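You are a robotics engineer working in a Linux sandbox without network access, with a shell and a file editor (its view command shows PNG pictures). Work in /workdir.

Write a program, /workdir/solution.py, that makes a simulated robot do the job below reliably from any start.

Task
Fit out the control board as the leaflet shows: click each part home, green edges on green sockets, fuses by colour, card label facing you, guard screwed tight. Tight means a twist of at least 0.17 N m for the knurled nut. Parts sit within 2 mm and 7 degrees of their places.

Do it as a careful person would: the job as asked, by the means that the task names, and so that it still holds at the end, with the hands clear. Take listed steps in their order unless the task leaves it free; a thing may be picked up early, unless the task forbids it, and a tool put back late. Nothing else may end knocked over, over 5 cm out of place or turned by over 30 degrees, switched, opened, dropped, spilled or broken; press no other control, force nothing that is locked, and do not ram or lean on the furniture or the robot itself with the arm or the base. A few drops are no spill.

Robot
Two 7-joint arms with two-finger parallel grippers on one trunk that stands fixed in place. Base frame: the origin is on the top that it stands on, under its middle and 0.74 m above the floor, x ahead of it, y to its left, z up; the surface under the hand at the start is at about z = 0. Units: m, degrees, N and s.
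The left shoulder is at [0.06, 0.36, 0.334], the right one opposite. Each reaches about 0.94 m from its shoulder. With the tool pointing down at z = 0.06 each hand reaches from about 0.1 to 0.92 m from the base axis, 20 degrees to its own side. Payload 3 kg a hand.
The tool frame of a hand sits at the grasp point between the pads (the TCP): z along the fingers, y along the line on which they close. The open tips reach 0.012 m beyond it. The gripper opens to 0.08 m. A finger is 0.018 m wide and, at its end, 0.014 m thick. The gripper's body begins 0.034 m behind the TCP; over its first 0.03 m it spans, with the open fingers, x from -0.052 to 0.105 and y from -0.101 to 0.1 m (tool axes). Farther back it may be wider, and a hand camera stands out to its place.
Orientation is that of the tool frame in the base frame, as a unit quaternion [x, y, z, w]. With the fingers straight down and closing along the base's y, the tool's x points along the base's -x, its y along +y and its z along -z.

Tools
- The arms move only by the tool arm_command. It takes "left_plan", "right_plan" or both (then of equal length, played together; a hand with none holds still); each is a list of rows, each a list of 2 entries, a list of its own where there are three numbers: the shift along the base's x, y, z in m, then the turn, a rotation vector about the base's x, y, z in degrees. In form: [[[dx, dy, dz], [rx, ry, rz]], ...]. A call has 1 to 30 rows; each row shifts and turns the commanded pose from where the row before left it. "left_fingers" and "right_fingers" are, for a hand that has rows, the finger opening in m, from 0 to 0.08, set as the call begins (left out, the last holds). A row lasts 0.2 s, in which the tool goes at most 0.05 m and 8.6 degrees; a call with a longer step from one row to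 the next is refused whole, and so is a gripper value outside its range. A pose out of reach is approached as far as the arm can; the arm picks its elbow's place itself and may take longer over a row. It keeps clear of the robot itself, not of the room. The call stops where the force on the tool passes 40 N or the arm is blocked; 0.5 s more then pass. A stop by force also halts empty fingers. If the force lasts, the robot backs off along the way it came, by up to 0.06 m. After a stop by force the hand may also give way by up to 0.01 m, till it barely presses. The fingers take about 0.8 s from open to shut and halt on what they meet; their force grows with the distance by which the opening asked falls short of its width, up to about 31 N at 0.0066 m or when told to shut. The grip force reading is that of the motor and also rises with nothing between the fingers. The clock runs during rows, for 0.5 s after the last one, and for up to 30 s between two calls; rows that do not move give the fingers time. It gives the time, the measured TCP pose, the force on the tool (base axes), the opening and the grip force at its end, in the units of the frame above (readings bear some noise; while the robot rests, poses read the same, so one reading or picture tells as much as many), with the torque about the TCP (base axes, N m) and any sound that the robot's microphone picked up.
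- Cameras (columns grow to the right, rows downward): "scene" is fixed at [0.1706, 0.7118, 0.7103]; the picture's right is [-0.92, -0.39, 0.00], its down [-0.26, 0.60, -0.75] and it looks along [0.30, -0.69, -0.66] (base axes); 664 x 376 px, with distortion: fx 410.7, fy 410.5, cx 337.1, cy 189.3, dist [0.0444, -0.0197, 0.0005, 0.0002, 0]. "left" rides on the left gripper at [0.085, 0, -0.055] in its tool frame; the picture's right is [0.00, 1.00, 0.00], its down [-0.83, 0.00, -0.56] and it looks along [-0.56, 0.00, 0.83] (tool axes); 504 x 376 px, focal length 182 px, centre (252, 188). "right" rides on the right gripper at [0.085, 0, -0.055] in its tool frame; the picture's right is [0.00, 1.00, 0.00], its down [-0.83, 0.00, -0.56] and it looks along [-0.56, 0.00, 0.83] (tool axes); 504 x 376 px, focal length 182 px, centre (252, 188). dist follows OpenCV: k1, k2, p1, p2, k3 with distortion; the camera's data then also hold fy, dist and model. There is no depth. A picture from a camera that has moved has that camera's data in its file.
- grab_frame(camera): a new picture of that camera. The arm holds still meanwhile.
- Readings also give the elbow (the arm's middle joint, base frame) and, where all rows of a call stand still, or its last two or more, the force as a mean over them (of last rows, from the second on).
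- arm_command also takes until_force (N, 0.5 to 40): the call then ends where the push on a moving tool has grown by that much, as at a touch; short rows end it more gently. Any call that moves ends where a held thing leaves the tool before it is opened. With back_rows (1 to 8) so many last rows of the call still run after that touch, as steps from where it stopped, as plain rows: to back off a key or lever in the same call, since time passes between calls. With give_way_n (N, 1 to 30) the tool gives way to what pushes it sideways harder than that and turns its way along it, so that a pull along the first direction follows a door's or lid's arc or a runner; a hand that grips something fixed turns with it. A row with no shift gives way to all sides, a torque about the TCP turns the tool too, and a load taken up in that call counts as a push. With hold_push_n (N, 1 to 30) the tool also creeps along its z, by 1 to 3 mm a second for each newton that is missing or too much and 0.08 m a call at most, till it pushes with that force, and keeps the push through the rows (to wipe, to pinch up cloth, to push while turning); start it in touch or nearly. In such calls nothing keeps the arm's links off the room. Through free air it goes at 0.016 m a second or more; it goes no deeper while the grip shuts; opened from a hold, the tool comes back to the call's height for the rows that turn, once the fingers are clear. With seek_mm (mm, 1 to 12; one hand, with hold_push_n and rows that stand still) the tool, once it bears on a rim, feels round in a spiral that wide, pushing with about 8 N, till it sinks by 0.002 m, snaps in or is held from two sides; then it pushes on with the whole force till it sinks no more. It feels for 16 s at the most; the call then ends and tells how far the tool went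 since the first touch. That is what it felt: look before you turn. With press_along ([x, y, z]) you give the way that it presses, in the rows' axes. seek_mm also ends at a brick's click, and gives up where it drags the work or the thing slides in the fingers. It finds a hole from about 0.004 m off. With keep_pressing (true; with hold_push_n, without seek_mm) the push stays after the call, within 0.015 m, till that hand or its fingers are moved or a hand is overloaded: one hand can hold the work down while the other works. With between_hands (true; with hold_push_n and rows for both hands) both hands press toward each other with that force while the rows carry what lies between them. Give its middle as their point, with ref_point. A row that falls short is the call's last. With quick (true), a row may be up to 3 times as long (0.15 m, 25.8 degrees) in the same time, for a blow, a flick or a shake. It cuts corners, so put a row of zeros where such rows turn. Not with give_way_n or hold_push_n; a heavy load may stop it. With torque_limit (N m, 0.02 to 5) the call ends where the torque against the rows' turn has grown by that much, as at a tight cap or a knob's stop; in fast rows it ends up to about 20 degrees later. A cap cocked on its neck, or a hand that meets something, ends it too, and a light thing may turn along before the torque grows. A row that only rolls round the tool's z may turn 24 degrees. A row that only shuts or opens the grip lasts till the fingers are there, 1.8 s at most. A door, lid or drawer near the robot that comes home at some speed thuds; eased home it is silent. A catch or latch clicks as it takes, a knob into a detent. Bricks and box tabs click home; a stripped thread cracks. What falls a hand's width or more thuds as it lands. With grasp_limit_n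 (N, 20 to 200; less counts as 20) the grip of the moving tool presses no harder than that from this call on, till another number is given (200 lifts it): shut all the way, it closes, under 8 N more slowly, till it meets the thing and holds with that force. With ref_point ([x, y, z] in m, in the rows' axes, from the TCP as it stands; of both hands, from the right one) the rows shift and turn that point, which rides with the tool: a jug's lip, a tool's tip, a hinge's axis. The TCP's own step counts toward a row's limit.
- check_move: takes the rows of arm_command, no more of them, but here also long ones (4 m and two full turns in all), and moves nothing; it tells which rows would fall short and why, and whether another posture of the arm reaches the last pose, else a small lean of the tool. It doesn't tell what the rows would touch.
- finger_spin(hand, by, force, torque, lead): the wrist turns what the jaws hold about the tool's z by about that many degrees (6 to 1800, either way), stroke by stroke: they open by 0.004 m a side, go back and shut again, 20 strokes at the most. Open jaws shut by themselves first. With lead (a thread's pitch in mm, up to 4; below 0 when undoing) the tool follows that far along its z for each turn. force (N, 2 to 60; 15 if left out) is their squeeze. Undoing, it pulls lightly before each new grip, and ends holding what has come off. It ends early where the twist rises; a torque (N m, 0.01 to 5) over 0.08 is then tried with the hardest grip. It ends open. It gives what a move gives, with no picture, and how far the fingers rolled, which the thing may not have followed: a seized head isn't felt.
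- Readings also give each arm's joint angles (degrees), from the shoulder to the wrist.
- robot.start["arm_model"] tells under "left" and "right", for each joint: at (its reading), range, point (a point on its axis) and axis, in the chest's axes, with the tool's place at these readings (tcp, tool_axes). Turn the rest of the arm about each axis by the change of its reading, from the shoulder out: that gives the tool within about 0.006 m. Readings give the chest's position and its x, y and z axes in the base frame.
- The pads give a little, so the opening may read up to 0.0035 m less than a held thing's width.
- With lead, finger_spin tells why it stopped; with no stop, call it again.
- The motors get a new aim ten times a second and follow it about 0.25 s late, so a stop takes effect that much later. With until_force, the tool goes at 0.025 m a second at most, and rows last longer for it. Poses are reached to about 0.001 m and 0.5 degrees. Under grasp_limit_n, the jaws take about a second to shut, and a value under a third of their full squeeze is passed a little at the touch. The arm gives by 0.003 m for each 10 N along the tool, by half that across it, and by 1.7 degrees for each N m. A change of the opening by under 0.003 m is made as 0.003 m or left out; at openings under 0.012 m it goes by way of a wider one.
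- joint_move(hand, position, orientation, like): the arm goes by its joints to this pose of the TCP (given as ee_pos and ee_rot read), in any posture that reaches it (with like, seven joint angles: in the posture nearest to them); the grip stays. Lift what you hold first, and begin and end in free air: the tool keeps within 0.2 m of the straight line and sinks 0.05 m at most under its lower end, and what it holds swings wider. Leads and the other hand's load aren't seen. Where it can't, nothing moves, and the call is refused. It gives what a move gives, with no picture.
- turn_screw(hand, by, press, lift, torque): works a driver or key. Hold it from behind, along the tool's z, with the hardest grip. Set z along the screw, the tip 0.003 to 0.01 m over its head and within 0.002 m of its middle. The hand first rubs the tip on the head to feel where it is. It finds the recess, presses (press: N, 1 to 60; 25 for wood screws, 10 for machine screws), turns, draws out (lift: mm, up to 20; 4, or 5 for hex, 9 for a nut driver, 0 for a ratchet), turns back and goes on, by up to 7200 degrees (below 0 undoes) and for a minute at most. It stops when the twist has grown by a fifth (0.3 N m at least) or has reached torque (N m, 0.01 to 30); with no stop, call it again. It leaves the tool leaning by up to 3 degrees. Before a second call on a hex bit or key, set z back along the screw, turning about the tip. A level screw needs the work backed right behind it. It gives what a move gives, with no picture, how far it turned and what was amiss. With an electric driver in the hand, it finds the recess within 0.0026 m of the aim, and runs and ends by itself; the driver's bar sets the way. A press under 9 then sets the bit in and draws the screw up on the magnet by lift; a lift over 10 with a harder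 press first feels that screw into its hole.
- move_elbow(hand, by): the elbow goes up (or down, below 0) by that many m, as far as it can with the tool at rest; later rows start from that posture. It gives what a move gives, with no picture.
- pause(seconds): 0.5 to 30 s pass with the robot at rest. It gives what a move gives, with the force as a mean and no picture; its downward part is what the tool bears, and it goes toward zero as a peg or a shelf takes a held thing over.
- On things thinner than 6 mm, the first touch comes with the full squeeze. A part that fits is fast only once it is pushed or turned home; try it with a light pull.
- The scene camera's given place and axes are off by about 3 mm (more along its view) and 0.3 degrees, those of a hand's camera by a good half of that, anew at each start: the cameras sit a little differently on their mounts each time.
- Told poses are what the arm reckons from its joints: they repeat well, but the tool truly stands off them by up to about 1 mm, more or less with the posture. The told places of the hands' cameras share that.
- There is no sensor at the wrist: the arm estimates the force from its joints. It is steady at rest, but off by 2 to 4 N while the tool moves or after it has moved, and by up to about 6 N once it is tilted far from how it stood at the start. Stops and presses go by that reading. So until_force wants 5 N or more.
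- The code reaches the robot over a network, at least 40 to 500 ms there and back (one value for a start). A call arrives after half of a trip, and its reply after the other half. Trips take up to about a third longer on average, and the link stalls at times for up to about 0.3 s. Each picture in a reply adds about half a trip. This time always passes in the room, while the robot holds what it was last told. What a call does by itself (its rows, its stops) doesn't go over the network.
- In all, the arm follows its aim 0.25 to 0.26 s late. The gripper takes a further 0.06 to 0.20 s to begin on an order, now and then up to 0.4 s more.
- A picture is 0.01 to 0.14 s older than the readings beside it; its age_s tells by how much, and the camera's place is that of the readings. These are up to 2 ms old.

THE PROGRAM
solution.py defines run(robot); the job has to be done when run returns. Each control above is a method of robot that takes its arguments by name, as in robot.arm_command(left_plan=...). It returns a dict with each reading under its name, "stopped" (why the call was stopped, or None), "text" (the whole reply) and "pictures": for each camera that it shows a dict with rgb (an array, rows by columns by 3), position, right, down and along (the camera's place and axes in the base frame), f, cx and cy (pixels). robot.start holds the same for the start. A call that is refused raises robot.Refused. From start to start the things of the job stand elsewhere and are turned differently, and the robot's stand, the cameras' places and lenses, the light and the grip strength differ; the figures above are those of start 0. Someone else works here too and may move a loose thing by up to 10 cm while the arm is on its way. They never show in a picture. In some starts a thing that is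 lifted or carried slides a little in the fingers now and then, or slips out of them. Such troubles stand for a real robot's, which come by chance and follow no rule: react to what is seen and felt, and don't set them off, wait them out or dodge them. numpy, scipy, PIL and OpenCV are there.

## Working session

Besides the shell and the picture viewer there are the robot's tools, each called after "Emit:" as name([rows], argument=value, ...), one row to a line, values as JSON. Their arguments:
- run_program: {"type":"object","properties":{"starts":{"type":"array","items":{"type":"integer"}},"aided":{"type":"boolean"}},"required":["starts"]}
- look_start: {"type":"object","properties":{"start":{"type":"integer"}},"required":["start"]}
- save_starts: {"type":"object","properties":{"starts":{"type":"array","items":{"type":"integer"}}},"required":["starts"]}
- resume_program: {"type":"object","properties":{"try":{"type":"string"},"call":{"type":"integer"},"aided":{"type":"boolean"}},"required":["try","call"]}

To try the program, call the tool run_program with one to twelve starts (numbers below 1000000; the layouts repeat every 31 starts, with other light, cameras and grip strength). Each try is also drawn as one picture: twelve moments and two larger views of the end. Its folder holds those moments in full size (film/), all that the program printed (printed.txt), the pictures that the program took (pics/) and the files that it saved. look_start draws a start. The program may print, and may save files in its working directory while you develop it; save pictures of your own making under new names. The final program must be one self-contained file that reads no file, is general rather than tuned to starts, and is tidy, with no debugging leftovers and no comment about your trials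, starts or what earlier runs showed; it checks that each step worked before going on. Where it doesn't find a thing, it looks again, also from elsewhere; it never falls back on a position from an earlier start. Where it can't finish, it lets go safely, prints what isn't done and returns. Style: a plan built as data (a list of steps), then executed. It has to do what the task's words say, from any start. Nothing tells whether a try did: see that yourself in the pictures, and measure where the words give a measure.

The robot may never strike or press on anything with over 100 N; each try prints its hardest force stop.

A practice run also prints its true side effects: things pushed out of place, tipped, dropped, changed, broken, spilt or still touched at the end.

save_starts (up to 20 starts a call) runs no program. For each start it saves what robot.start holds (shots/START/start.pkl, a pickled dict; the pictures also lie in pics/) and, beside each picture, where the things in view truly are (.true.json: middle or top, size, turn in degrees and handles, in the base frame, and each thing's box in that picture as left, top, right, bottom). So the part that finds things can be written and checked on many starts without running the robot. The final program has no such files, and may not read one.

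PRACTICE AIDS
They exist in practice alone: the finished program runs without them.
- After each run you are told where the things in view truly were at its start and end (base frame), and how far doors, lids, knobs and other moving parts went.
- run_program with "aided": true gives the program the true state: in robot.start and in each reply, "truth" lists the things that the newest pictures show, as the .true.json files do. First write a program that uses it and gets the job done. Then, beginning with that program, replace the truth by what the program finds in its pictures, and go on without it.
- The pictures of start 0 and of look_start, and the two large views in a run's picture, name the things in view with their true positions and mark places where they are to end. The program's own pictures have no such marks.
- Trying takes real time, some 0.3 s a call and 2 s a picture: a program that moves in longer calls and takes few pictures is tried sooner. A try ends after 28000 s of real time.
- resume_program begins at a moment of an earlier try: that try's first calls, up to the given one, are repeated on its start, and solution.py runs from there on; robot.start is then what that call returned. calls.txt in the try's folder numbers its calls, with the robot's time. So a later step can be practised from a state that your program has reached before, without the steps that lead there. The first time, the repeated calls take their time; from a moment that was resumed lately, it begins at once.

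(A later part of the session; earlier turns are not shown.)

```bash
cd /workdir && cat src/g_arms.py
```

```text
# ---------------------------------------------------------------- the arms' reach

SIDES = {'left': 1, 'right': -1}
OTHER = {'left': 'right', 'right': 'left'}
SENSES = {'left': np.array([-1, 1, -1, 1, -1, 1, -1.0]), 'right': np.ones(7)}
LIMITS = np.array([[-164, 164], [-99, 99], [-164, 164], [6, 174], [-164, 164], [-33, 179], [-209, 119.0]])
UPPER_ARM, FOREARM, WRIST = np.array([[0.0825, 0, 0.316], [-0.0825, 0, 0.384], [-0.088, 0, 0.207]])


def shoulder(hand):
    return np.array([0.06, 0.36 * SIDES[hand], 0.334])


def rest_pose(hand):
    return Pose((0.24, 0.71 * SIDES[hand], 0.33), Rz(60 * SIDES[hand]) @ DOWN)


def postures(hand, pose):
    """The joint angles with which the arm reaches the pose, for every degree of the last joint."""
    q7 = np.arange(*LIMITS[6]) * SENSES[hand][6]
    R6 = pose.R @ Rz(-q7)
    reach = pose.p - R6 @ WRIST - shoulder(hand)
    a, b = norm(UPPER_ARM), norm(FOREARM)
    bend = ((reach ** 2).sum(1) - a * a - b * b) / (2 * a * b)
    q4 = np.degrees(np.arccos(bend.clip(-1, 1)) + np.arcsin(UPPER_ARM[0] / a) - np.arcsin(FOREARM[0] / b))
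    in4, in6 = FOREARM + Ry(-q4) @ UPPER_ARM, np.einsum('nji,nj->ni', R6, reach)
    sine = -in6[:, 1] / in4[:, 0]
    real = (abs(bend) < 1) & (abs(sine) < 1)
    q4, q7, R6, in4, in6, roll = q4[real], q7[real], R6[real], in4[real], in6[real], np.degrees(np.arcsin(sine[real]))
    found = []
    for q5 in (roll, np.copysign(180, roll) - roll):
        q6 = np.degrees(np.arctan2(in4[:, 0] * np.cos(np.radians(q5)), in4[:, 2]) - np.arctan2(in6[:, 0], in6[:, 2]))
        q6 = (q6 + 107) % 360 - 107
        R3 = R6 @ Ry(-q6) @ Rz(-q5) @ Ry(-q4)
        for s in (1, -1):
            q1, q3 = np.degrees(np.arctan2(s * R3[:, [1, 2], [2, 1]], s * R3[:, [0, 2], [2, 0]] * [1, -1])).T
            found.append(np.stack([q1, s * np.degrees(np.arccos(R3[:, 2, 2].clip(-1, 1))), q3, q4, q5, q6, q7], 1))
    found = np.vstack(found) * SENSES[hand]
    return found[((found > LIMITS[:, 0]) & (found < LIMITS[:, 1])).all(1)]


def strain(q):
    """How far postures are from an easy one, with the elbow up and every joint well inside its range."""
    spare = np.minimum(q - LIMITS[:, 0], LIMITS[:, 1] - q)
    cramped = np.maximum([15, 15, 15, 12, 30, 55, 25] - spare, 0) ** 2 @ [1, 1, 1, 2, 0.3, 0.15, 0.4]
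    return cramped + q ** 2 @ [0.002, 0.002, 0.01, 0, 0.006, 0, 0]


def easiest(hand, pose, near=None):
    """The posture that the arm will take at the pose, coming from near; None if the pose is out of reach."""
    found = postures(hand, pose)
    if not len(found):
        return None
    return found[np.argmin(strain(found) + (0 if near is None else 0.3 * ((found - near) ** 2).sum(1)))]


def arm_balls(hand, q):
    """Balls round the wrist and the forearm."""
    q = q * SENSES[hand]
    R3 = Rz(q[0]) @ Ry(q[1]) @ Rz(q[2])
    elbow = shoulder(hand) + R3 @ UPPER_ARM
    wrist = elbow + R3 @ Ry(q[3]) @ FOREARM
    flange = wrist + R3 @ Ry(q[3]) @ Rz(q[4]) @ Ry(q[5]) @ (WRIST * [1, 0, 0])
    return np.c_[np.vstack([flange, np.linspace(wrist, elbow, 6)]), np.full(7, 0.068)]


def arm_gaps(hand, chain, blocks):
    """How far the wrist and the forearm stay from the blocks, and from the other arm's shoulder, in each posture."""
    other = block(*shoulder(OTHER[hand])[:2] / MM, 0, 0, 290, 660, 168)
    return clearances(np.array([arm_balls(hand, q) for q in chain]), blocks + [other])


@functools.lru_cache(maxsize=None)
def hand_balls(millimetres):
    """The hand at that opening, with a margin that is slight round the fingers."""
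    return balls_in(hand_blocks(millimetres * MM)) * [1, 1, 1, 1.2]


def attitude(R):
    """The tool's turn about the vertical, and its lean from straight down as a rotation vector."""
    axis = np.cross(-Z, R[:, 2])
    lean = unit(axis) * np.degrees(np.arctan2(norm(axis), -R[2, 2]))
    return heading(-turn_by(-lean) @ R), lean


def line(start, goal, step=0.04, turn_step=8.0):
    """The poses after start on the straight way to goal, no more than a row apart."""
    shift, turn = goal.p - start.p, turn_between(start.R, goal.R)
    count = int(np.ceil(max(norm(shift) / step, norm(turn) / turn_step, 1e-6)))
    return [Pose(start.p + s * shift, turn_by(s * turn) @ start.R) for s in np.arange(1, count + 1) / count]


def arch(hand, start, goal, level, bulge, long_way):
    """The poses from start up to a level, round the shoulder and down to goal, the tool turning either way round."""
    ends = []
    for pose in (start, goal):
        x, y, _ = pose.p - shoulder(hand)
        yaw, lean = attitude(pose.R)
        ends.append([np.arctan2(y, x), np.hypot(x, y), max(pose.p[2], level), yaw, *lean])
    change = np.subtract(ends[1], ends[0])
    change[3] = (change[3] + 180) % 360 - 180
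    change[3] -= long_way * np.copysign(360, change[3])
    for count in itertools.count(1):
        shares = np.linspace(0, 1, count + 1)
        values = ends[0] + shares[:, None] * change
        radii = values[:, 1] + bulge * np.sin(np.pi * shares)
        points = np.c_[shoulder(hand)[:2] + np.c_[np.cos(values[:, 0]), np.sin(values[:, 0])] * radii[:, None], values[:, 2]]
        if np.linalg.norm(np.diff(points, axis=0), axis=1).max() < 0.045 and np.hypot(change[3], norm(change[4:])) < 7.6 * count:
            break
    top = [Pose(p, turn_by(v[4:]) @ Rz(v[3]) @ DOWN) for p, v in zip(points, values)]
    return line(start, top[0]) + top[1:] + line(top[-1], goal, 0.03)


def routes(hand, q, start, goal, balls, blocks):
    """The ways from start to goal on which the hand, its load and the forearm stay clear, the likeliest first."""
    ends = clearances(carried(balls, [start, goal]), blocks)
    found = []
    for level, bulge, long_way in itertools.product((0.0, 0.13, 0.22, 0.32, 0.4), (0, 0.1, -0.08), (0, 1)):
        path = arch(hand, start, goal, level, bulge, long_way)
        off = np.array([[norm(pose.p - end.p) + 0.002 * norm(turn_between(pose.R, end.R)) for end in (start, goal)]
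                        for pose in path])
        needed = np.minimum((ends + 0.15 * off).min(1) - 0.002, 0.022)
        if (clearances(carried(balls, path), blocks) < needed).any():
            continue
        chain = [q]
        for pose in path:
            chain.append(easiest(hand, pose, chain[-1]))
            if chain[-1] is None:
                break
        else:
            chain = np.array(chain)
            gaps = arm_gaps(hand, chain, blocks)
            tight = max(min(gaps[0], 0) - gaps.min(), 0)
            jump = np.maximum(abs(np.diff(chain, axis=0)).max() - 30, 0)
            cost = 3 * len(path) + 0.3 * strain(chain[1:]).max() + strain(chain[-1]) + 10 * jump + 2e4 * tight
            if tight < 0.015:
                found.append((cost, path))
    return [path for _, path in sorted(found, key=lambda item: item[0])]


# ---------------------------------------------------------------- driving the arms

class Setback(Exception):
    """A step did not go as planned."""


class Lost(Setback):
    """A part is not where it was taken to be."""


class Unreachable(Setback):
    """An arm finds no way to a pose."""


def rows_through(start, poses):
    return [[(b.p - a.p).tolist(), turn_between(a.R, b.R).tolist()] for a, b in zip([start] + poses, poses)]


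STILL = [[0.0, 0.0, 0.0], [0.0, 0.0, 0.0]]


class Arm:
    """One arm with its hand camera. load is what it holds, with its pose in the tool frame."""

    def __init__(self, robot, readings, hand):
        self.robot, self.readings, self.hand = robot, readings, hand
        self.load = self.grasp = self.restful = None
        self.clicked = False
        self.mount, self.white = np.zeros(3), np.full(3, 128.0)

    def read(self, name):
        return np.array(self.readings[f'{self.hand}_{name}'], float)

    @property
    def pose(self):
        return Pose(self.read('ee_pos'), Rotation.from_quat(self.read('ee_rot')).as_matrix())

    @property
    def opening(self):
        return float(self.read('opening'))

    @property
    def held(self):
        """The load as it now stands in the base frame."""
        return Thing(self.load.kind, self.pose @ self.load.pose)

    @property
    def force(self):
        return self.read('contact_force')

    def is_at(self, pose, within=0.004):
        return norm(self.pose.p - pose.p) < within and norm(turn_between(self.pose.R, pose.R)) < 2.5

    def balls(self, opening=None):
        balls = hand_balls(round(max(self.opening, opening or 0) / MM))
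        return np.vstack([balls, balls_in(self.load.blocks)]) if self.load else balls

    def blocks(self):
        """The hand, its load and the forearm as an obstacle."""
        hand = hand_blocks(self.opening) + (self.load.blocks if self.load else [])
        return placed(hand, self.pose) + [Block(Pose(ball[:3]), np.array([0, 0, 0.05]), 0.055)
                                          for ball in arm_balls(self.hand, self.read('joint angles'))]

    def play(self, rows, fingers=None, **options):
        """Plays the rows and tells why they were stopped, if they were. Raises Lost if the load is gone."""
        if fingers is not None:
            options[self.hand + '_fingers'] = float(np.clip(fingers, 0, 0.08))
        for first in range(0, len(rows), 30):
            self.readings.update(self.robot.arm_command(**{self.hand + '_plan': rows[first:first + 30]}, **options))
            self.clicked |= bool(re.search(r'^heard.*(snap|click)', self.readings['text'], re.MULTILINE))
            if self.readings['stopped']:
                break
        if self.load and self.opening < min(0.4 * self.grasp.width, self.grasp.width - MM):
            name, self.load = self.load.kind.name, None
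            raise Lost(f'the {name} slipped out of the {self.hand} hand')
        return self.readings['stopped']

    def hindrance(self, path):
        """What would keep the arm from following the path, if anything."""
        keys = path[::-1][::int(np.ceil(len(path) / 30))][::-1]
        try:
            reply = self.robot.check_move(**{self.hand + '_plan': rows_through(self.pose, keys)})
        except self.robot.Refused as refusal:
            return str(refusal)
        return reply.get(f'{self.hand} hand would fall short')

    def follow(self, path, fingers=None, **options):
        return self.play(rows_through(self.pose, path), fingers, **options)

    def move_to(self, goal, step=0.02, **options):
        return self.follow(line(self.pose, goal, step), **options)

    def shift(self, vector, step=0.01, **options):
        """Shifts the commanded pose, which under load lies beyond the measured one."""
        return self.move_to(self.pose.shifted(vector), step, **options)

    def feel_to(self, goal):
        """Moves slowly toward the goal and tells whether it met something."""
        return bool(self.move_to(goal, 0.002, until_force=6))

    def bear_down(self, force, **options):
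        self.play([STILL] * 3, hold_push_n=force, press_along=[0, 0, -1], **options)

    def roll(self, degrees, sink=0.0, **options):
        """Turns the hand counterclockwise about the vertical through its TCP."""
        count = int(abs(degrees) // 23) + 1
        return self.play([[[0, 0, -sink / count], [0, 0, degrees / count]]] * count, **options)

    def rolled_from(self, tool):
        """How far the hand has turned clockwise from that pose."""
        return (heading(tool.R) - heading(self.pose.R) + 30) % 360 - 30

    def set_fingers(self, opening):
        self.play([STILL], opening)

    def hold(self, kind, grasp, restful):
        """Notes what the hand now holds and how, and an attitude in which that can be put down."""
        self.load, self.grasp, self.restful = Thing(kind, grasp.pose.inverse()), grasp, restful

    def inspect_load(self, view, context=NOTHING):
        """Finds out from the hand's own picture how the load now sits between the pads."""
        seen = refined_in_hand(view, Thing(self.load.kind, self.grasp.pose.inverse()), context)
        if seen.share > 0.2:
            self.load = seen

    def check_way_round(self, view):
        """Notes it if the picture shows the load's green edge on the other side than was thought."""
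        about = Pose(R=np.round(right_way_round([view], self.held).pose.R.T @ self.held.pose.R))
        self.grasp = replace(self.grasp, pose=about @ self.grasp.pose)
        self.load.pose = self.load.pose @ about

    def release(self, by):
        self.load = None
        self.set_fingers(max(self.grasp.width + by, 0.014))

    def swing_to(self, pose, posture):
        """Goes by the joints, and tells whether it could."""
        quaternion = Rotation.from_matrix(pose.R).as_quat().tolist()
        like = {} if posture is None else {'like': posture.tolist()}
        try:
            self.readings.update(self.robot.joint_move(hand=self.hand, position=pose.p.tolist(), orientation=quaternion, **like))
        except self.robot.Refused:
            return False
        return True

    def picture(self):
        return self.robot.grab_frame(camera=self.hand)['pictures'][self.hand]

    def look(self):
        return hand_view(self.picture(), self.opening, self.mount, self.white)
```

```bash
cd /workdir && cat src/h_planning.py
```

```text
# ---------------------------------------------------------------- choosing how to handle a part

HOVER = 0.06            # how far the hand stands back from a part to look at it
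LIFT = 0.017            # the straight lift that frees a part from its slot
SPARE = 0.012           # how much wider than a part the jaws open
AWKWARD = 700           # the effort above which a part had better be moved to another spot first
NEVER = float('inf')


@dataclass(eq=False)
class Way:
    """How a loose part gets into a hand that can put it in its place, or first to a handier spot."""
    cost: float
    thing: Thing
    hand: str
    grasp: Grasp
    meeting: Pose = None        # the part's pose when it is passed on
    second: Grasp = None        # how the other hand then takes it
    aside: Pose = None          # the part's pose when it is put down again


def cheapest(ways, count):
    return sorted((way for way in ways if way.cost < NEVER), key=lambda way: way.cost)[:count]


def approach(tool):
    """The poses at which a hand looks at a part, takes it and lifts it free."""
    return [tool.backed(HOVER), tool.backed(HOVER / 2), tool, tool.raised(LIFT), tool.backed(HOVER).raised(LIFT)]


def rough_grasps(thing):
    """Grasps with level jaws, from every side and leaning either way, good enough to move the thing to another spot."""
    corners, R = thing.pose @ thing.kind.corners, thing.pose.R
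    level = R[:, np.argmin(abs(R[2]))]
    turns = [Rz(yaw + heading(level[:, None])) for yaw in ROUND]
    widths = np.array([np.ptp(corners @ turn[:, 1]) for turn in turns])
    leans = [(tilt, 0) for tilt in (0, 15, 30, 48, -15, -20)] + [(48, 3 if thing.kind is NUT else 7)]
    for (turn, width), (tilt, short) in itertools.product(zip(turns, widths), leans):
        if width < 1.3 * widths.min() + 2 * MM:
            across = corners @ turn[:, 1]
            middle = thing.middle + turn @ (short * MM, across.min() + width / 2 - thing.middle @ turn[:, 1], 0)
            tool = Pose(middle, turn @ Ry(tilt) @ DOWN).backed(7 * MM)
            hand = carried(hand_balls(30), [tool])[0]
            tool = tool.raised(max(0, corners[:, 2].min() - (hand[:, 2] - hand[:, 3]).min()))
            on_pins = 300 * abs(turn[:, 1] @ R[:, 2]) * (thing.kind is not NUT)
            cost = 3 * abs(tilt) + 20 * short + 15 * (width - widths.min()) / MM + on_pins
            yield Grasp(thing.pose.inverse() @ tool, width, cost)


@functools.lru_cache(maxsize=None)
def can_pass(first, second):
    """Whether one hand can come up and take a part in the second grasp while the other holds it in the first."""
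    coming = carried(hand_balls(round((second.width + SPARE) / MM)), [second.pose.backed(d) for d in (0, 0.01, 0.03)])
    return clearances(coming, placed(hand_blocks(first.width + SPARE / 2), first.pose)).min() > -0.003


@functools.lru_cache(maxsize=None)
def meetings(hand, first, second):
    """The part's poses at which both arms are at ease passing it on, the easiest first."""
    a, b = first.pose.R[:, 2], second.pose.R[:, 2]
    across = unit(b - a) * SIDES[hand]
    ahead = unit(np.cross(across, 0.01 * second.pose.R[:, 0] - a - b))
    between = Pose(second.pose.p, np.array([ahead, across, np.cross(ahead, across)]).T).inverse()
    rolls = (0, -20, -40) if a @ b > -0.7 else (0, -90, 90, 180)
    found = []
    for x, y, z, yaw, roll in itertools.product((0.28, 0.36, 0.44), np.arange(-0.24, 0.25, 0.08), (0.13, 0.2),
                                                (-30, 0, 30), rolls):
        pose = Pose((x, y, z), Rz(yaw) @ Ry(roll)) @ between
        both = [easiest(hand, pose @ first.pose), easiest(OTHER[hand], pose @ second.pose)]
        if all(q is not None for q in both):
            found.append((sum(map(strain, both)) + 500 * (z - 0.13), pose))
    return sorted(found, key=lambda item: item[0])


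class Planner:
    """Chooses hands, grasps and meeting places from what is known of the table."""

    def __init__(self, table):
        self.table = table
        self.barred = []            # (hand, pose) that the arm turned out not to reach
        self.known = {}

    def effort(self, hand, poses, opening, without=None):
        """How awkward it is for the hand to go through the poses; NEVER if it can't."""
        if any(side == hand and norm(bar.p - pose.p) < 0.02 and norm(turn_between(bar.R, pose.R)) < 10
               for side, bar in self.barred for pose in poses):
            return NEVER
        blocks, balls = self.table.blocks(without), carried(hand_balls(round(opening / MM)), poses)
        gap = clearances(balls, blocks).min()
        if gap < 0 or clearances(balls, TABLE_TOP).min() < -0.5 * MM:
            return NEVER
        chain = [None]
        for pose in poses:
            chain.append(easiest(hand, pose, chain[-1]))
            if chain[-1] is None:
                return NEVER
        arm_gap = arm_gaps(hand, chain[1:], blocks + TABLE_TOP).min()
        if arm_gap < -0.01:
            return NEVER
        return strain(np.array(chain[1:])).max() + 1e4 * max(0.012 - gap, 0) + 1e4 * max(0.015 - arm_gap, 0)

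    def eased(self, thing, grasp):
        """The grasp, raised by a little if the fingertips need it to clear what the thing lies on."""
        tool = thing.pose @ grasp.pose
        if tool.R[2, 2] > -0.65 or abs(tool.R[2, 1]) > 0.45:
            return None
        rises = [tool.raised(rise) for rise in np.arange(0, 3.1, 0.5) * MM]
        balls = carried(hand_balls(round((grasp.width + SPARE) / MM)), rises)
        free = np.flatnonzero(clearances(balls, self.table.blocks(thing) + TABLE_TOP) > 0)
        return Grasp(thing.pose.inverse() @ rises[free[0]], grasp.width, grasp.cost + 10 * free[0]) if len(free) else None

    def taking(self, hand, thing, grasp):
        return grasp.cost + self.effort(hand, approach(thing.pose @ grasp.pose), grasp.width + SPARE, thing)

    def seating(self, hand, grip, width, step):
        """(effort, seat): the best turn with which the part fits its place, when it is at grip in the hand."""
        if step.kind is NUT:
            effort, start, _ = self.stroke(hand, step)
            return effort, step.seat @ Pose(R=Rz(heading(self.table.board.pose.R.T @ start @ grip.R)))
        found = []
        for yaw in step.kind.yaws:
            seat = step.seat @ Pose(R=Rz(yaw))
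            home = self.table.board.pose @ seat @ grip.inverse()
            key = (hand, step.name, *np.round(home.R.ravel() * 20))
                self.known[key] = self.effort(hand, [home.raised(step.rim + 0.02), home.raised(0.003)], width + SPARE / 2)
            found.append((self.known[key], seat))
        return min(found, key=lambda item: item[0])

    def fitting(self, hand, grasp, step):
        return self.seating(hand, grasp.pose.inverse(), grasp.width, step)[0]

    def stroke(self, hand, step):
        """(effort, the tool's axes at the start, degrees) of the best clockwise stroke that the hand can make on a nut."""
        if (hand, step.name) not in self.known:
            grasp = NUT.fitting[0]
            tools = [(self.table.board.pose @ step.seat @ grasp.pose).turned(Rz(-yaw)) for yaw in ROUND]
            efforts = [self.effort(hand, [tool.raised(step.rim + 0.02), tool], grasp.width + SPARE) for tool in tools]
            rolls = [easiest(hand, tool)[6] if effort < NEVER else 0 for tool, effort in zip(tools, efforts)]
            found = []
            for first, count in itertools.product(range(len(ROUND)), (4, 8, 12, 16)):
                passed = np.arange(first, first + count + 1) % len(ROUND)
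                wraps = abs(np.diff(np.take(rolls, passed))).max() > 60
                effort = NEVER if wraps else np.take(efforts, passed).max() + 2400 / count - 150
                found.append((effort, tools[first].R, count * ROUND[1]))
            self.known[hand, step.name] = min(found, key=lambda item: item[0])
        return self.known[hand, step.name]

    def meeting(self, hand, first, second):
        """(effort, the part's pose) of the best place to pass it on; over the bare table if that is as easy."""
        key = (hand, first, second)
            best = (NEVER, None)
            for least, pose in meetings(hand, first, second):
                if least > best[0]:
                    break
                over_board = (abs(self.table.board.pose.inverse() @ pose.p - (-0.03, 0, 0))[:2] < (0.11, 0.15)).all()
                effort = 120 * over_board + 500 * (pose.p[2] - 0.13) + sum(
                    self.effort(side, [(pose @ g.pose).backed(HOVER), pose @ g.pose], g.width + SPARE)
                    for side, g in ((hand, first), (OTHER[hand], second)))
                best = min(best, (effort, pose), key=lambda item: item[0])
            self.known[key] = best

    def direct_ways(self, thing, step):
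        """The ways in which one hand takes the thing and seats it, or passes it to the other hand for that."""
        kind = thing.kind
        for grasp in kind.fitting + kind.passing:
            eased = self.eased(thing, grasp)
            for hand in SIDES if eased else ():
                cost = self.taking(hand, thing, eased)
                if cost < NEVER and grasp in kind.fitting:
                    yield Way(cost + self.fitting(hand, grasp, step), thing, hand, eased)
                for second in kind.fitting if cost < NEVER and grasp in kind.passing else ():
                    if can_pass(grasp, second) and (onward := self.fitting(OTHER[hand], second, step)) < NEVER:
                        effort, pose = self.meeting(hand, grasp, second)
                        yield Way(cost + second.cost + 0.5 * effort + onward, thing, hand, eased, pose, second)

    def free_poses(self, thing, count):
        """Poses on the bare table in which the thing lies the same way up as it does now."""
        return [thing.kind.lying(Rz(yaw) @ thing.kind.settled(thing.pose.R), spot)
                for spot in self.table.free_spots(thing.middle, count) for yaw in range(0, 360, 30)]

    def putting(self, hand, pose, grasp):
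        return self.effort(hand, approach((pose @ grasp.pose).raised(0.004)), grasp.width + SPARE)

    def spare_pose(self, arm):
        """Where the arm best puts down a load that it can't seat."""
        grasp = Grasp(arm.load.pose.inverse(), arm.grasp.width)
        poses = self.free_poses(Thing(arm.load.kind, Pose(arm.pose.p, arm.restful)), 8)
        return min(poses, key=lambda pose: self.putting(arm.hand, pose, grasp) + 300 * norm(pose.p - (0.34, 0, 0)))

    def detours(self, thing, step):
        """The ways in which a hand moves the thing to a spot from which there is a direct way."""
        eased = list(filter(None, (self.eased(thing, grasp) for grasp in rough_grasps(thing))))
        first = [way for hand in SIDES
                 for way in cheapest([Way(self.taking(hand, thing, grasp), thing, hand, grasp) for grasp in eased], 3)]
        moves = [Way(way.cost + self.putting(way.hand, pose, way.grasp), thing, way.hand, way.grasp, aside=pose)
                 for pose in self.free_poses(thing, 8) for way in first]
        onward = {}
        for way in cheapest(moves, 150):
            key = tuple(way.aside.p) if thing.kind is NUT else way.aside
            if key not in onward:
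                onward[key] = min((w.cost for w in self.direct_ways(Thing(thing.kind, way.aside), step)), default=NEVER)
            yield replace(way, cost=way.cost + onward[key] + 150)

    def best_way(self, step):
        """The easiest way to get one of the loose parts of the step's kind to its place, or None."""
        things = [thing for thing in self.table.loose if thing.kind is step.kind]
        ways = cheapest([way for thing in things for way in self.direct_ways(thing, step)], 1)
        if step.kind is not CARD and (not ways or ways[0].cost > AWKWARD):
            for thing in [way.thing for way in ways] or things:
                ways += cheapest(self.detours(thing, step), 1)
        return next(iter(cheapest(ways, 1)), None)

    def bar(self, hand, pose):
        self.barred.append((hand, pose))
        self.known.clear()
```

```bash
cd /workdir && cat src/i_work.py
```

```text
# ---------------------------------------------------------------- the work

LOOKOUTS = [                    # camera places (x, y to the hand's own side, z), for a first and for a further look
    [(0.40, 0.42, 0.38), (0.40, 0.15, 0.38), (0.26, 0.15, 0.27), (0.27, 0.42, 0.27)],
    [(0.44, 0.28, 0.39), (0.33, 0.28, 0.25), (0.33, 0.06, 0.25), (0.22, 0.20, 0.23)]]
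LOOKING_DOWN = Ry(34.2) @ DOWN
TRIES = 6
PITCH = 1 * MM                  # of the studs' thread


class Fitter:
    """Carries out the steps with both arms."""

    def __init__(self, robot):
        readings = dict(robot.start)
        self.arms = {hand: Arm(robot, readings, hand) for hand in SIDES}
        self.table = Table()
        self.planner = Planner(self.table)
        self.looks = 0          # how many sets of lookouts the present knowledge comes from

    # getting about

    def travel(self, arm, goal, fingers=None, then=()):
        """Takes the hand through free air to the goal, provided that it can go on from there through the poses."""
        blocks = self.table.blocks() + TABLE_TOP + self.arms[OTHER[arm.hand]].blocks()
        for unwound in (False, True):
            hindrance = ''
            for path in routes(arm.hand, arm.read('joint angles'), arm.pose, goal, arm.balls(fingers), blocks)[:4]:
                if not (hindrance := arm.hindrance(path + list(then))):
                    stopped = arm.follow(path, fingers)
                    if arm.is_at(goal):
                        return
                    if stopped:
                        self.looks = 0
                        raise Setback(f'the {arm.hand} arm was stopped on its way')
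                    break
            hopeless = 'no clear posture' in (hindrance or '') or clearances(carried(arm.balls(), [goal]), blocks)[0] < -0.01
            if unwound or hopeless or not self.unwind(arm, goal):
                break
        self.planner.bar(arm.hand, goal)
        raise Unreachable(f'the {arm.hand} hand does not get to {np.round(goal.p, 2)}')

    def unwind(self, arm, goal):
        """Takes the arm, high above everything, into the easiest posture on its way to the goal."""
        high = Pose((0.36, 0.30 * SIDES[arm.hand], 0.40), goal.R)
        arm.move_to(arm.pose.raised(max(0.36 - arm.pose.p[2], 0)), 0.03)
        return arm.swing_to(high, easiest(arm.hand, high, easiest(arm.hand, goal)))

    def rest(self, arm):
        if not arm.is_at(rest_pose(arm.hand), 0.02):
            self.travel(arm, rest_pose(arm.hand))

    def clear_for(self, arm):
        self.rest(self.arms[OTHER[arm.hand]])

    # looking

    def survey(self, wanted):
        """Looks the table over from above; when called again at once, from further places too."""
        views = []
        self.looks = min(self.looks + 1, len(LOOKOUTS))
        for arm in sorted(self.arms.values(), key=lambda arm: arm.is_at(rest_pose(arm.hand), 0.02)):
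            pictures = []
            for x, y, z in itertools.chain(*LOOKOUTS[:self.looks]):
                with contextlib.suppress(Unreachable):
                    self.travel(arm, Pose((x, y * SIDES[arm.hand], z) - LOOKING_DOWN @ CAMERA.p, LOOKING_DOWN), 0.08)
                    pictures.append(arm.picture())
            if len(pictures) > 2:
                arm.mount, arm.white = mount_shift(pictures), table_colour(pictures)
            views += [hand_view(picture, arm.opening, arm.mount, arm.white) for picture in pictures]
            self.rest(arm)
        self.table.survey(views, wanted)
        self.planner.known.clear()

    def look_again(self, arm, thing):
        """The loose thing as the hand's camera now shows it, at or near the place where it was."""
        view = self.table.prepare(arm.look())
        level, context = self.table.support(thing.middle)
        context += joined(*[other.mesh for other in self.table.loose + [self.table.board] if other is not thing])
        spread = LEANING if level and thing.kind is not CARD else LYING
        seen = right_way_round([view], refined([view], thing, spread, context=context))
        if seen.share < 0.5 and thing.kind in SMALL_KINDS:
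            found = recognised([view], [thing.kind], thing.middle, level, context, 0.025)
            seen = max(filter(None, (seen, found)), key=lambda fit: fit.amount)
        if not believed(seen):
            raise Lost(f'the {thing.kind.name} is no longer where it was')
        self.table.loose[self.table.loose.index(thing)] = seen
        return seen

    # taking, passing and putting down

    def fetch(self, step):
        """Gets a part of the step's kind into a hand that can seat it, and gives that arm."""
        for _ in range(10):
            way = self.planner.best_way(step)
            if not way:
                raise Lost(f'no {step.kind.name} is found within reach')
            arm = self.arms[way.hand]
            if not self.take(arm, way.thing, way.grasp):
                continue
            if way.aside:
                self.put_down(arm, way.aside)
            else:
                return self.pass_on(arm, way) if way.meeting else arm
        raise Setback(f'the {step.kind.name} does not come to hand')

    def take(self, arm, thing, grasp):
        """Takes the thing up, unless the hand doesn't get there or a closer look shows it lying otherwise."""
        hover, *onward = approach(thing.pose @ grasp.pose)
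        self.clear_for(arm)
        try:
            self.travel(arm, hover, grasp.width + SPARE, onward)
        except Unreachable:
            return False
        seen = self.look_again(arm, thing)
        if norm(seen.middle - thing.middle) > 0.006 or norm(turn_between(seen.pose.R, thing.pose.R)) > 10:
            return False
        grasp = self.planner.eased(seen, grasp) or grasp
        tool = seen.pose @ grasp.pose
        arm.follow(line(arm.pose, tool.backed(0.04), 0.012) + line(tool.backed(0.04), tool.backed(0.025)))
        self.reach_in(arm, tool, seen)
        arm.set_fingers(0)
        if not grasp.width * 0.7 - MM < arm.opening < grasp.width + 4 * MM or arm.opening < 0.5 * MM:
            arm.set_fingers(grasp.width + SPARE)
            arm.move_to(tool.backed(HOVER))
            raise Lost(f'the {arm.hand} hand did not get hold of the {thing.kind.name}')
        self.table.loose.remove(seen)
        arm.hold(seen.kind, grasp, seen.pose.R)
        lifted = arm.pose.raised(LIFT)
        arm.follow(line(arm.pose, lifted, 0.005) + line(lifted, lifted.backed(HOVER), 0.015))
        return True

    def reach_in(self, arm, tool, thing):
        """Lowers the open fingers round the thing; where they must come close to its support, they feel for that."""
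        tips = carried(hand_balls(round(arm.opening / MM)), [tool])
        close = clearances(tips, self.table.blocks(thing) + TABLE_TOP)[0] < 1.2 * MM
        met = arm.feel_to(tool.raised(-0.003 * close))
        if met and arm.pose.p[2] - tool.p[2] > 0.003:
            arm.move_to(tool.backed(HOVER))
            raise Lost(f'the {arm.hand} hand met something on its way to the {thing.kind.name}')
        if close:
            arm.shift(Z * (0.7 * MM if met else 0.003))

    def put_down(self, arm, pose):
        """Sets the load down at the pose and draws the hand back."""
        tool = pose @ arm.load.pose.inverse()
        self.travel(arm, tool.backed(HOVER).raised(LIFT), then=[tool.raised(LIFT), tool])
        arm.move_to(tool.raised(0.010), 0.015)
        arm.feel_to(tool.raised(-0.004))
        self.table.loose.append(Thing(arm.load.kind, pose))
        arm.release(SPARE)
        arm.move_to(tool.backed(HOVER), 0.015)

    def pass_on(self, giver, way):
        """Holds the load out for the other hand to take, and gives that arm."""
        taker, second = self.arms[OTHER[giver.hand]], way.second
        offered = way.meeting @ way.grasp.pose
        self.travel(giver, offered, then=[offered.backed(HOVER)])
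        giver.inspect_load(giver.look())
        tool = giver.held.pose @ second.pose
        self.travel(taker, tool.backed(0.045), second.width + SPARE, [tool])
        try:
            seen = self.look_at_offer(taker, giver)
            tool = Pose(seen.middle - giver.held.middle) @ tool
            taker.move_to(tool.backed(0.018), 0.012)
            if taker.feel_to(tool) and norm(taker.pose.p - tool.p) > 0.002:
                raise Setback('the hands met while passing a part')
            taker.set_fingers(0)
            if not max(second.width - 3 * MM, 0.5 * MM) < taker.opening < second.width + 2 * MM:
                taker.set_fingers(second.width + SPARE)
                raise Setback(f'the {taker.hand} hand did not get hold of the {seen.kind.name}')
        except Setback:
            taker.move_to(tool.backed(HOVER), 0.015)
            raise
        taker.hold(seen.kind, second, UPRIGHT)
        giver.release(SPARE)
        giver.move_to(giver.pose.backed(HOVER), 0.015)
        self.rest(giver)
        taker.check_way_round(taker.look())
        return taker

    def look_at_offer(self, taker, giver):
        """The part that the giver holds out, as the taker's camera shows it."""
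        pads = pads_mesh(giver.opening).placed(giver.pose)
        return refined([taker.look()], giver.held, (2, 2, 2, 0.5), (2.0, 1.2, 0.8, 0.6), context=pads)

    # seating

    def aim(self, arm, step):
        """Hovers over the step's place, looks at it and at the load, and gives the tool's pose with the part home."""
        effort, seat = self.planner.seating(arm.hand, arm.load.pose, arm.grasp.width, step)
        if effort == NEVER:
            raise Setback(f'the {arm.hand} hand does not reach the place')
        home = self.table.board.pose @ seat @ arm.load.pose.inverse()
        self.travel(arm, home.raised(step.rim + 0.02), then=[home])
        view = arm.look()
        seated = joined(*[thing.mesh for thing in self.table.seated])
        hidden = View(view.image, view.p, view.R, view.f, view.centre, view.blocker + arm.held.mesh + seated)
        board = refined([hidden], self.table.board, (3, 3, 1.5, 1), (1.6, 1.0, 0.6, 0.6), 2)
        arm.inspect_load(view, board.mesh + seated)
        return board.pose @ seat @ arm.load.pose.inverse()

    def lower(self, arm, home, step):
        """Lowers the load until it bears on something, and tells how far it then is above home."""
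        above = home.raised(step.rim + 0.005)
        if arm.pose.p[2] < above.p[2]:
            arm.shift(Z * (above.p[2] - arm.pose.p[2]), 0.005)
        arm.move_to(above, 0.008)
        if arm.feel_to(home.raised(-0.003)):
            arm.bear_down(6)
        return arm.pose.p[2] - home.p[2]

    def gauge(self, arm, home, step):
        """The picture leaves open how far off the load is along the line of sight. Setting it on the rim tells."""
        part = home @ arm.load.pose
        early = self.lower(arm, part.turned(Rz(step.skew)) @ arm.load.pose.inverse(), step) - step.rim
        sight = home @ CAMERA.p - part.p
        return home.shifted(sight * np.clip(early, -0.004, 0.004) / sight[2])

    def leave(self, arm, step):
        """Lets go of the seated load and lifts the hand off."""
        self.table.seated.append(Thing(step.kind, arm.held.pose))
        arm.release(0.008)
        arm.shift(Z * 0.05, 0.015)

    def click_home(self, arm, step):
        arm.clicked = False
        for radius in (1.2, 2.5, 3.5):
            home = self.gauge(arm, self.aim(arm, step), step)
            if self.lower(arm, home, step) > step.rim - 0.002:
                arm.bear_down(10, seek_mm=radius)
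            if arm.pose.p[2] - home.p[2] < step.rim - 0.002 and self.press(arm, home):
                return self.leave(arm, step)
            arm.shift(Z * 0.02, 0.005)
        raise Setback(f'the {step.kind.name} does not click home')

    def press(self, arm, home):
        """Presses straight down, harder and harder, until the load clicks home, and then eases off."""
        start, given = arm.force, np.zeros(3)
        for _ in range(14):
            if arm.clicked or arm.force[2] > 32 or arm.pose.p[2] < home.p[2] - 0.007:
                break
            shift = np.r_[(arm.force - start)[:2] * 0.1, max((arm.force[2] - 35) * 0.3, -2)] * MM
            given += shift
            if arm.play([[shift.tolist(), STILL[1]], STILL]):
                return arm.clicked
        if arm.force[2] > 6:
            arm.shift(np.r_[-given[:2], (arm.force[2] - 3) * 0.3 * MM], 0.005)
        return arm.clicked

    def lay_on(self, arm, step):
        for _ in range(3):
            home = self.aim(arm, step)
            if self.lower(arm, home, step) > 0.004:
                arm.bear_down(8, seek_mm=3.5)
            if arm.pose.p[2] - home.p[2] < 0.003:
                return self.leave(arm, step)
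            arm.shift(Z * 0.02, 0.005)
        raise Setback(f'the {step.kind.name} does not go down over the posts')

    def screw_on(self, arm, step):
        """Starts the nut on its stud and runs it down until it is tight."""
        _, _, sweep = self.planner.stroke(arm.hand, step)
        for _ in range(3):
            home = self.gauge(arm, self.aim(arm, step), step)
            self.lower(arm, home, step)
            if self.start_thread(arm, sweep):
                break
            arm.shift(Z * 0.02, 0.005)
        else:
            raise Setback('the nut does not take on its stud')
        seat = home @ arm.load.pose
        self.table.seated.append(Thing(NUT, seat))
        arm.load = None
        try:
            self.run_down(arm, Pose(seat.p + Z * arm.grasp.pose.p[2], Rz(heading(-home.R)) @ DOWN), step.rim, sweep)
        finally:
            arm.release(SPARE)
            arm.shift(Z * 0.05, 0.015)

    def start_thread(self, arm, sweep):
        """Turns the held nut about its own axis, and tells whether it then withstands a light pull."""
        nut, grip = arm.held.pose, arm.load.pose.inverse()
        arm.follow([nut.turned(Rz(-turn)).raised(-PITCH * turn / 360) @ grip for turn in np.arange(7.5, sweep + 1, 7.5)])
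        arm.shift(Z * 0.004, 0.002)
        holds = arm.force[2] < -4
        if holds:
            arm.shift(Z * -0.003)
        return holds

    def run_down(self, arm, low, height, sweep):
        """Makes strokes until the twist rises twice running, and then lets a deep grip slip on the tight nut."""
        turned, firm = sweep, 0
        while firm < 2:
            if turned > 12 * 360:
                raise Setback('the nut does not get tight')
            above = max(height - PITCH * turned / 360, 0)
            self.grip_again(arm, low.raised(above))
            stopped = arm.roll(-sweep, min(PITCH * sweep / 360, above), torque_limit=0.27)
            turned, firm = turned + arm.rolled_from(low), firm + 1 if stopped else 0
        for _ in range(2):
            self.grip_again(arm, low.raised(-1.5 * MM))
            arm.roll(-min(sweep, 135))

    def grip_again(self, arm, tool):
        arm.release(SPARE)
        arm.roll(arm.rolled_from(tool))
        arm.move_to(tool)
        arm.set_fingers(0)

    # the whole job

    def recover(self):
        """Puts down whatever is held, and takes both hands out of the way."""
        for arm in sorted(self.arms.values(), key=lambda arm: bool(arm.load)):
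            try:
                if arm.load:
                    self.put_down(arm, self.planner.spare_pose(arm))
                self.rest(arm)
            except Setback as setback:
                print(setback)
                self.looks = 0

    def carry_out(self, step, wanted):
        """Does one step, with fresh looks and further tries where it goes wrong, and tells whether it is done."""
        look = not self.looks
        for _ in range(TRIES):
            try:
                if look:
                    self.survey(wanted)
                step.action(self, self.fetch(step), step)
                return True
            except Setback as setback:
                print(f'{step.name}: {setback}')
                self.recover()
                look = isinstance(setback, Lost) or not self.looks
        return False


@dataclass
class Step:
    name: str
    kind: Kind
    seat: Pose          # the part's place in the board's frame
    rim: float          # how far above that it first meets the board
    action: callable
    skew: float = 20    # the turn with which it can't go in


ACROSS = Rz(-90)        # green edges toward the green sockets, and the card's label toward the robot
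PLAN = [
    *[Step(f'driver {name}', DRIVER, at(0, y, 17.1, ACROSS), 6 * MM, Fitter.click_home)
      for name, y in zip(('E1', 'E0', 'Z', 'Y', 'X'), DRIVER_YS)],
    Step('blue fuse', BLUE_FUSE, at(FRONT_X, BLUE_Y, 16.6, ACROSS), 6.4 * MM, Fitter.click_home),
    Step('yellow fuse', YELLOW_FUSE, at(FRONT_X, YELLOW_Y, 16.6, ACROSS), 6.4 * MM, Fitter.click_home),
    Step('wireless module', MODULE, at(FRONT_X, MODULE_Y, 17.1, ACROSS), 6 * MM, Fitter.click_home),
    Step('memory card', CARD, at(FRONT_X, CARD_Y, 14.9, ACROSS), 13.7 * MM, Fitter.click_home),
    Step('guard', GUARD, at(0, 0, 46, ACROSS), 16 * MM, Fitter.lay_on),
    *[Step(f'{name} nut', NUT, at(0, y, 56), 6 * MM, Fitter.screw_on, 0) for name, y in (('right', -POST_Y), ('left', POST_Y))]]


def run(robot):
    fitter = Fitter(robot)
    for arm in fitter.arms.values():
        arm.shift((-0.03, 0, max(0.34 - arm.pose.p[2], 0)), 0.03)
    for done, step in enumerate(PLAN):
        if not fitter.carry_out(step, [later.kind for later in PLAN[done:]]):
            print('Not done:', ', '.join(later.name for later in PLAN[done:]))
            break
    fitter.recover()
```

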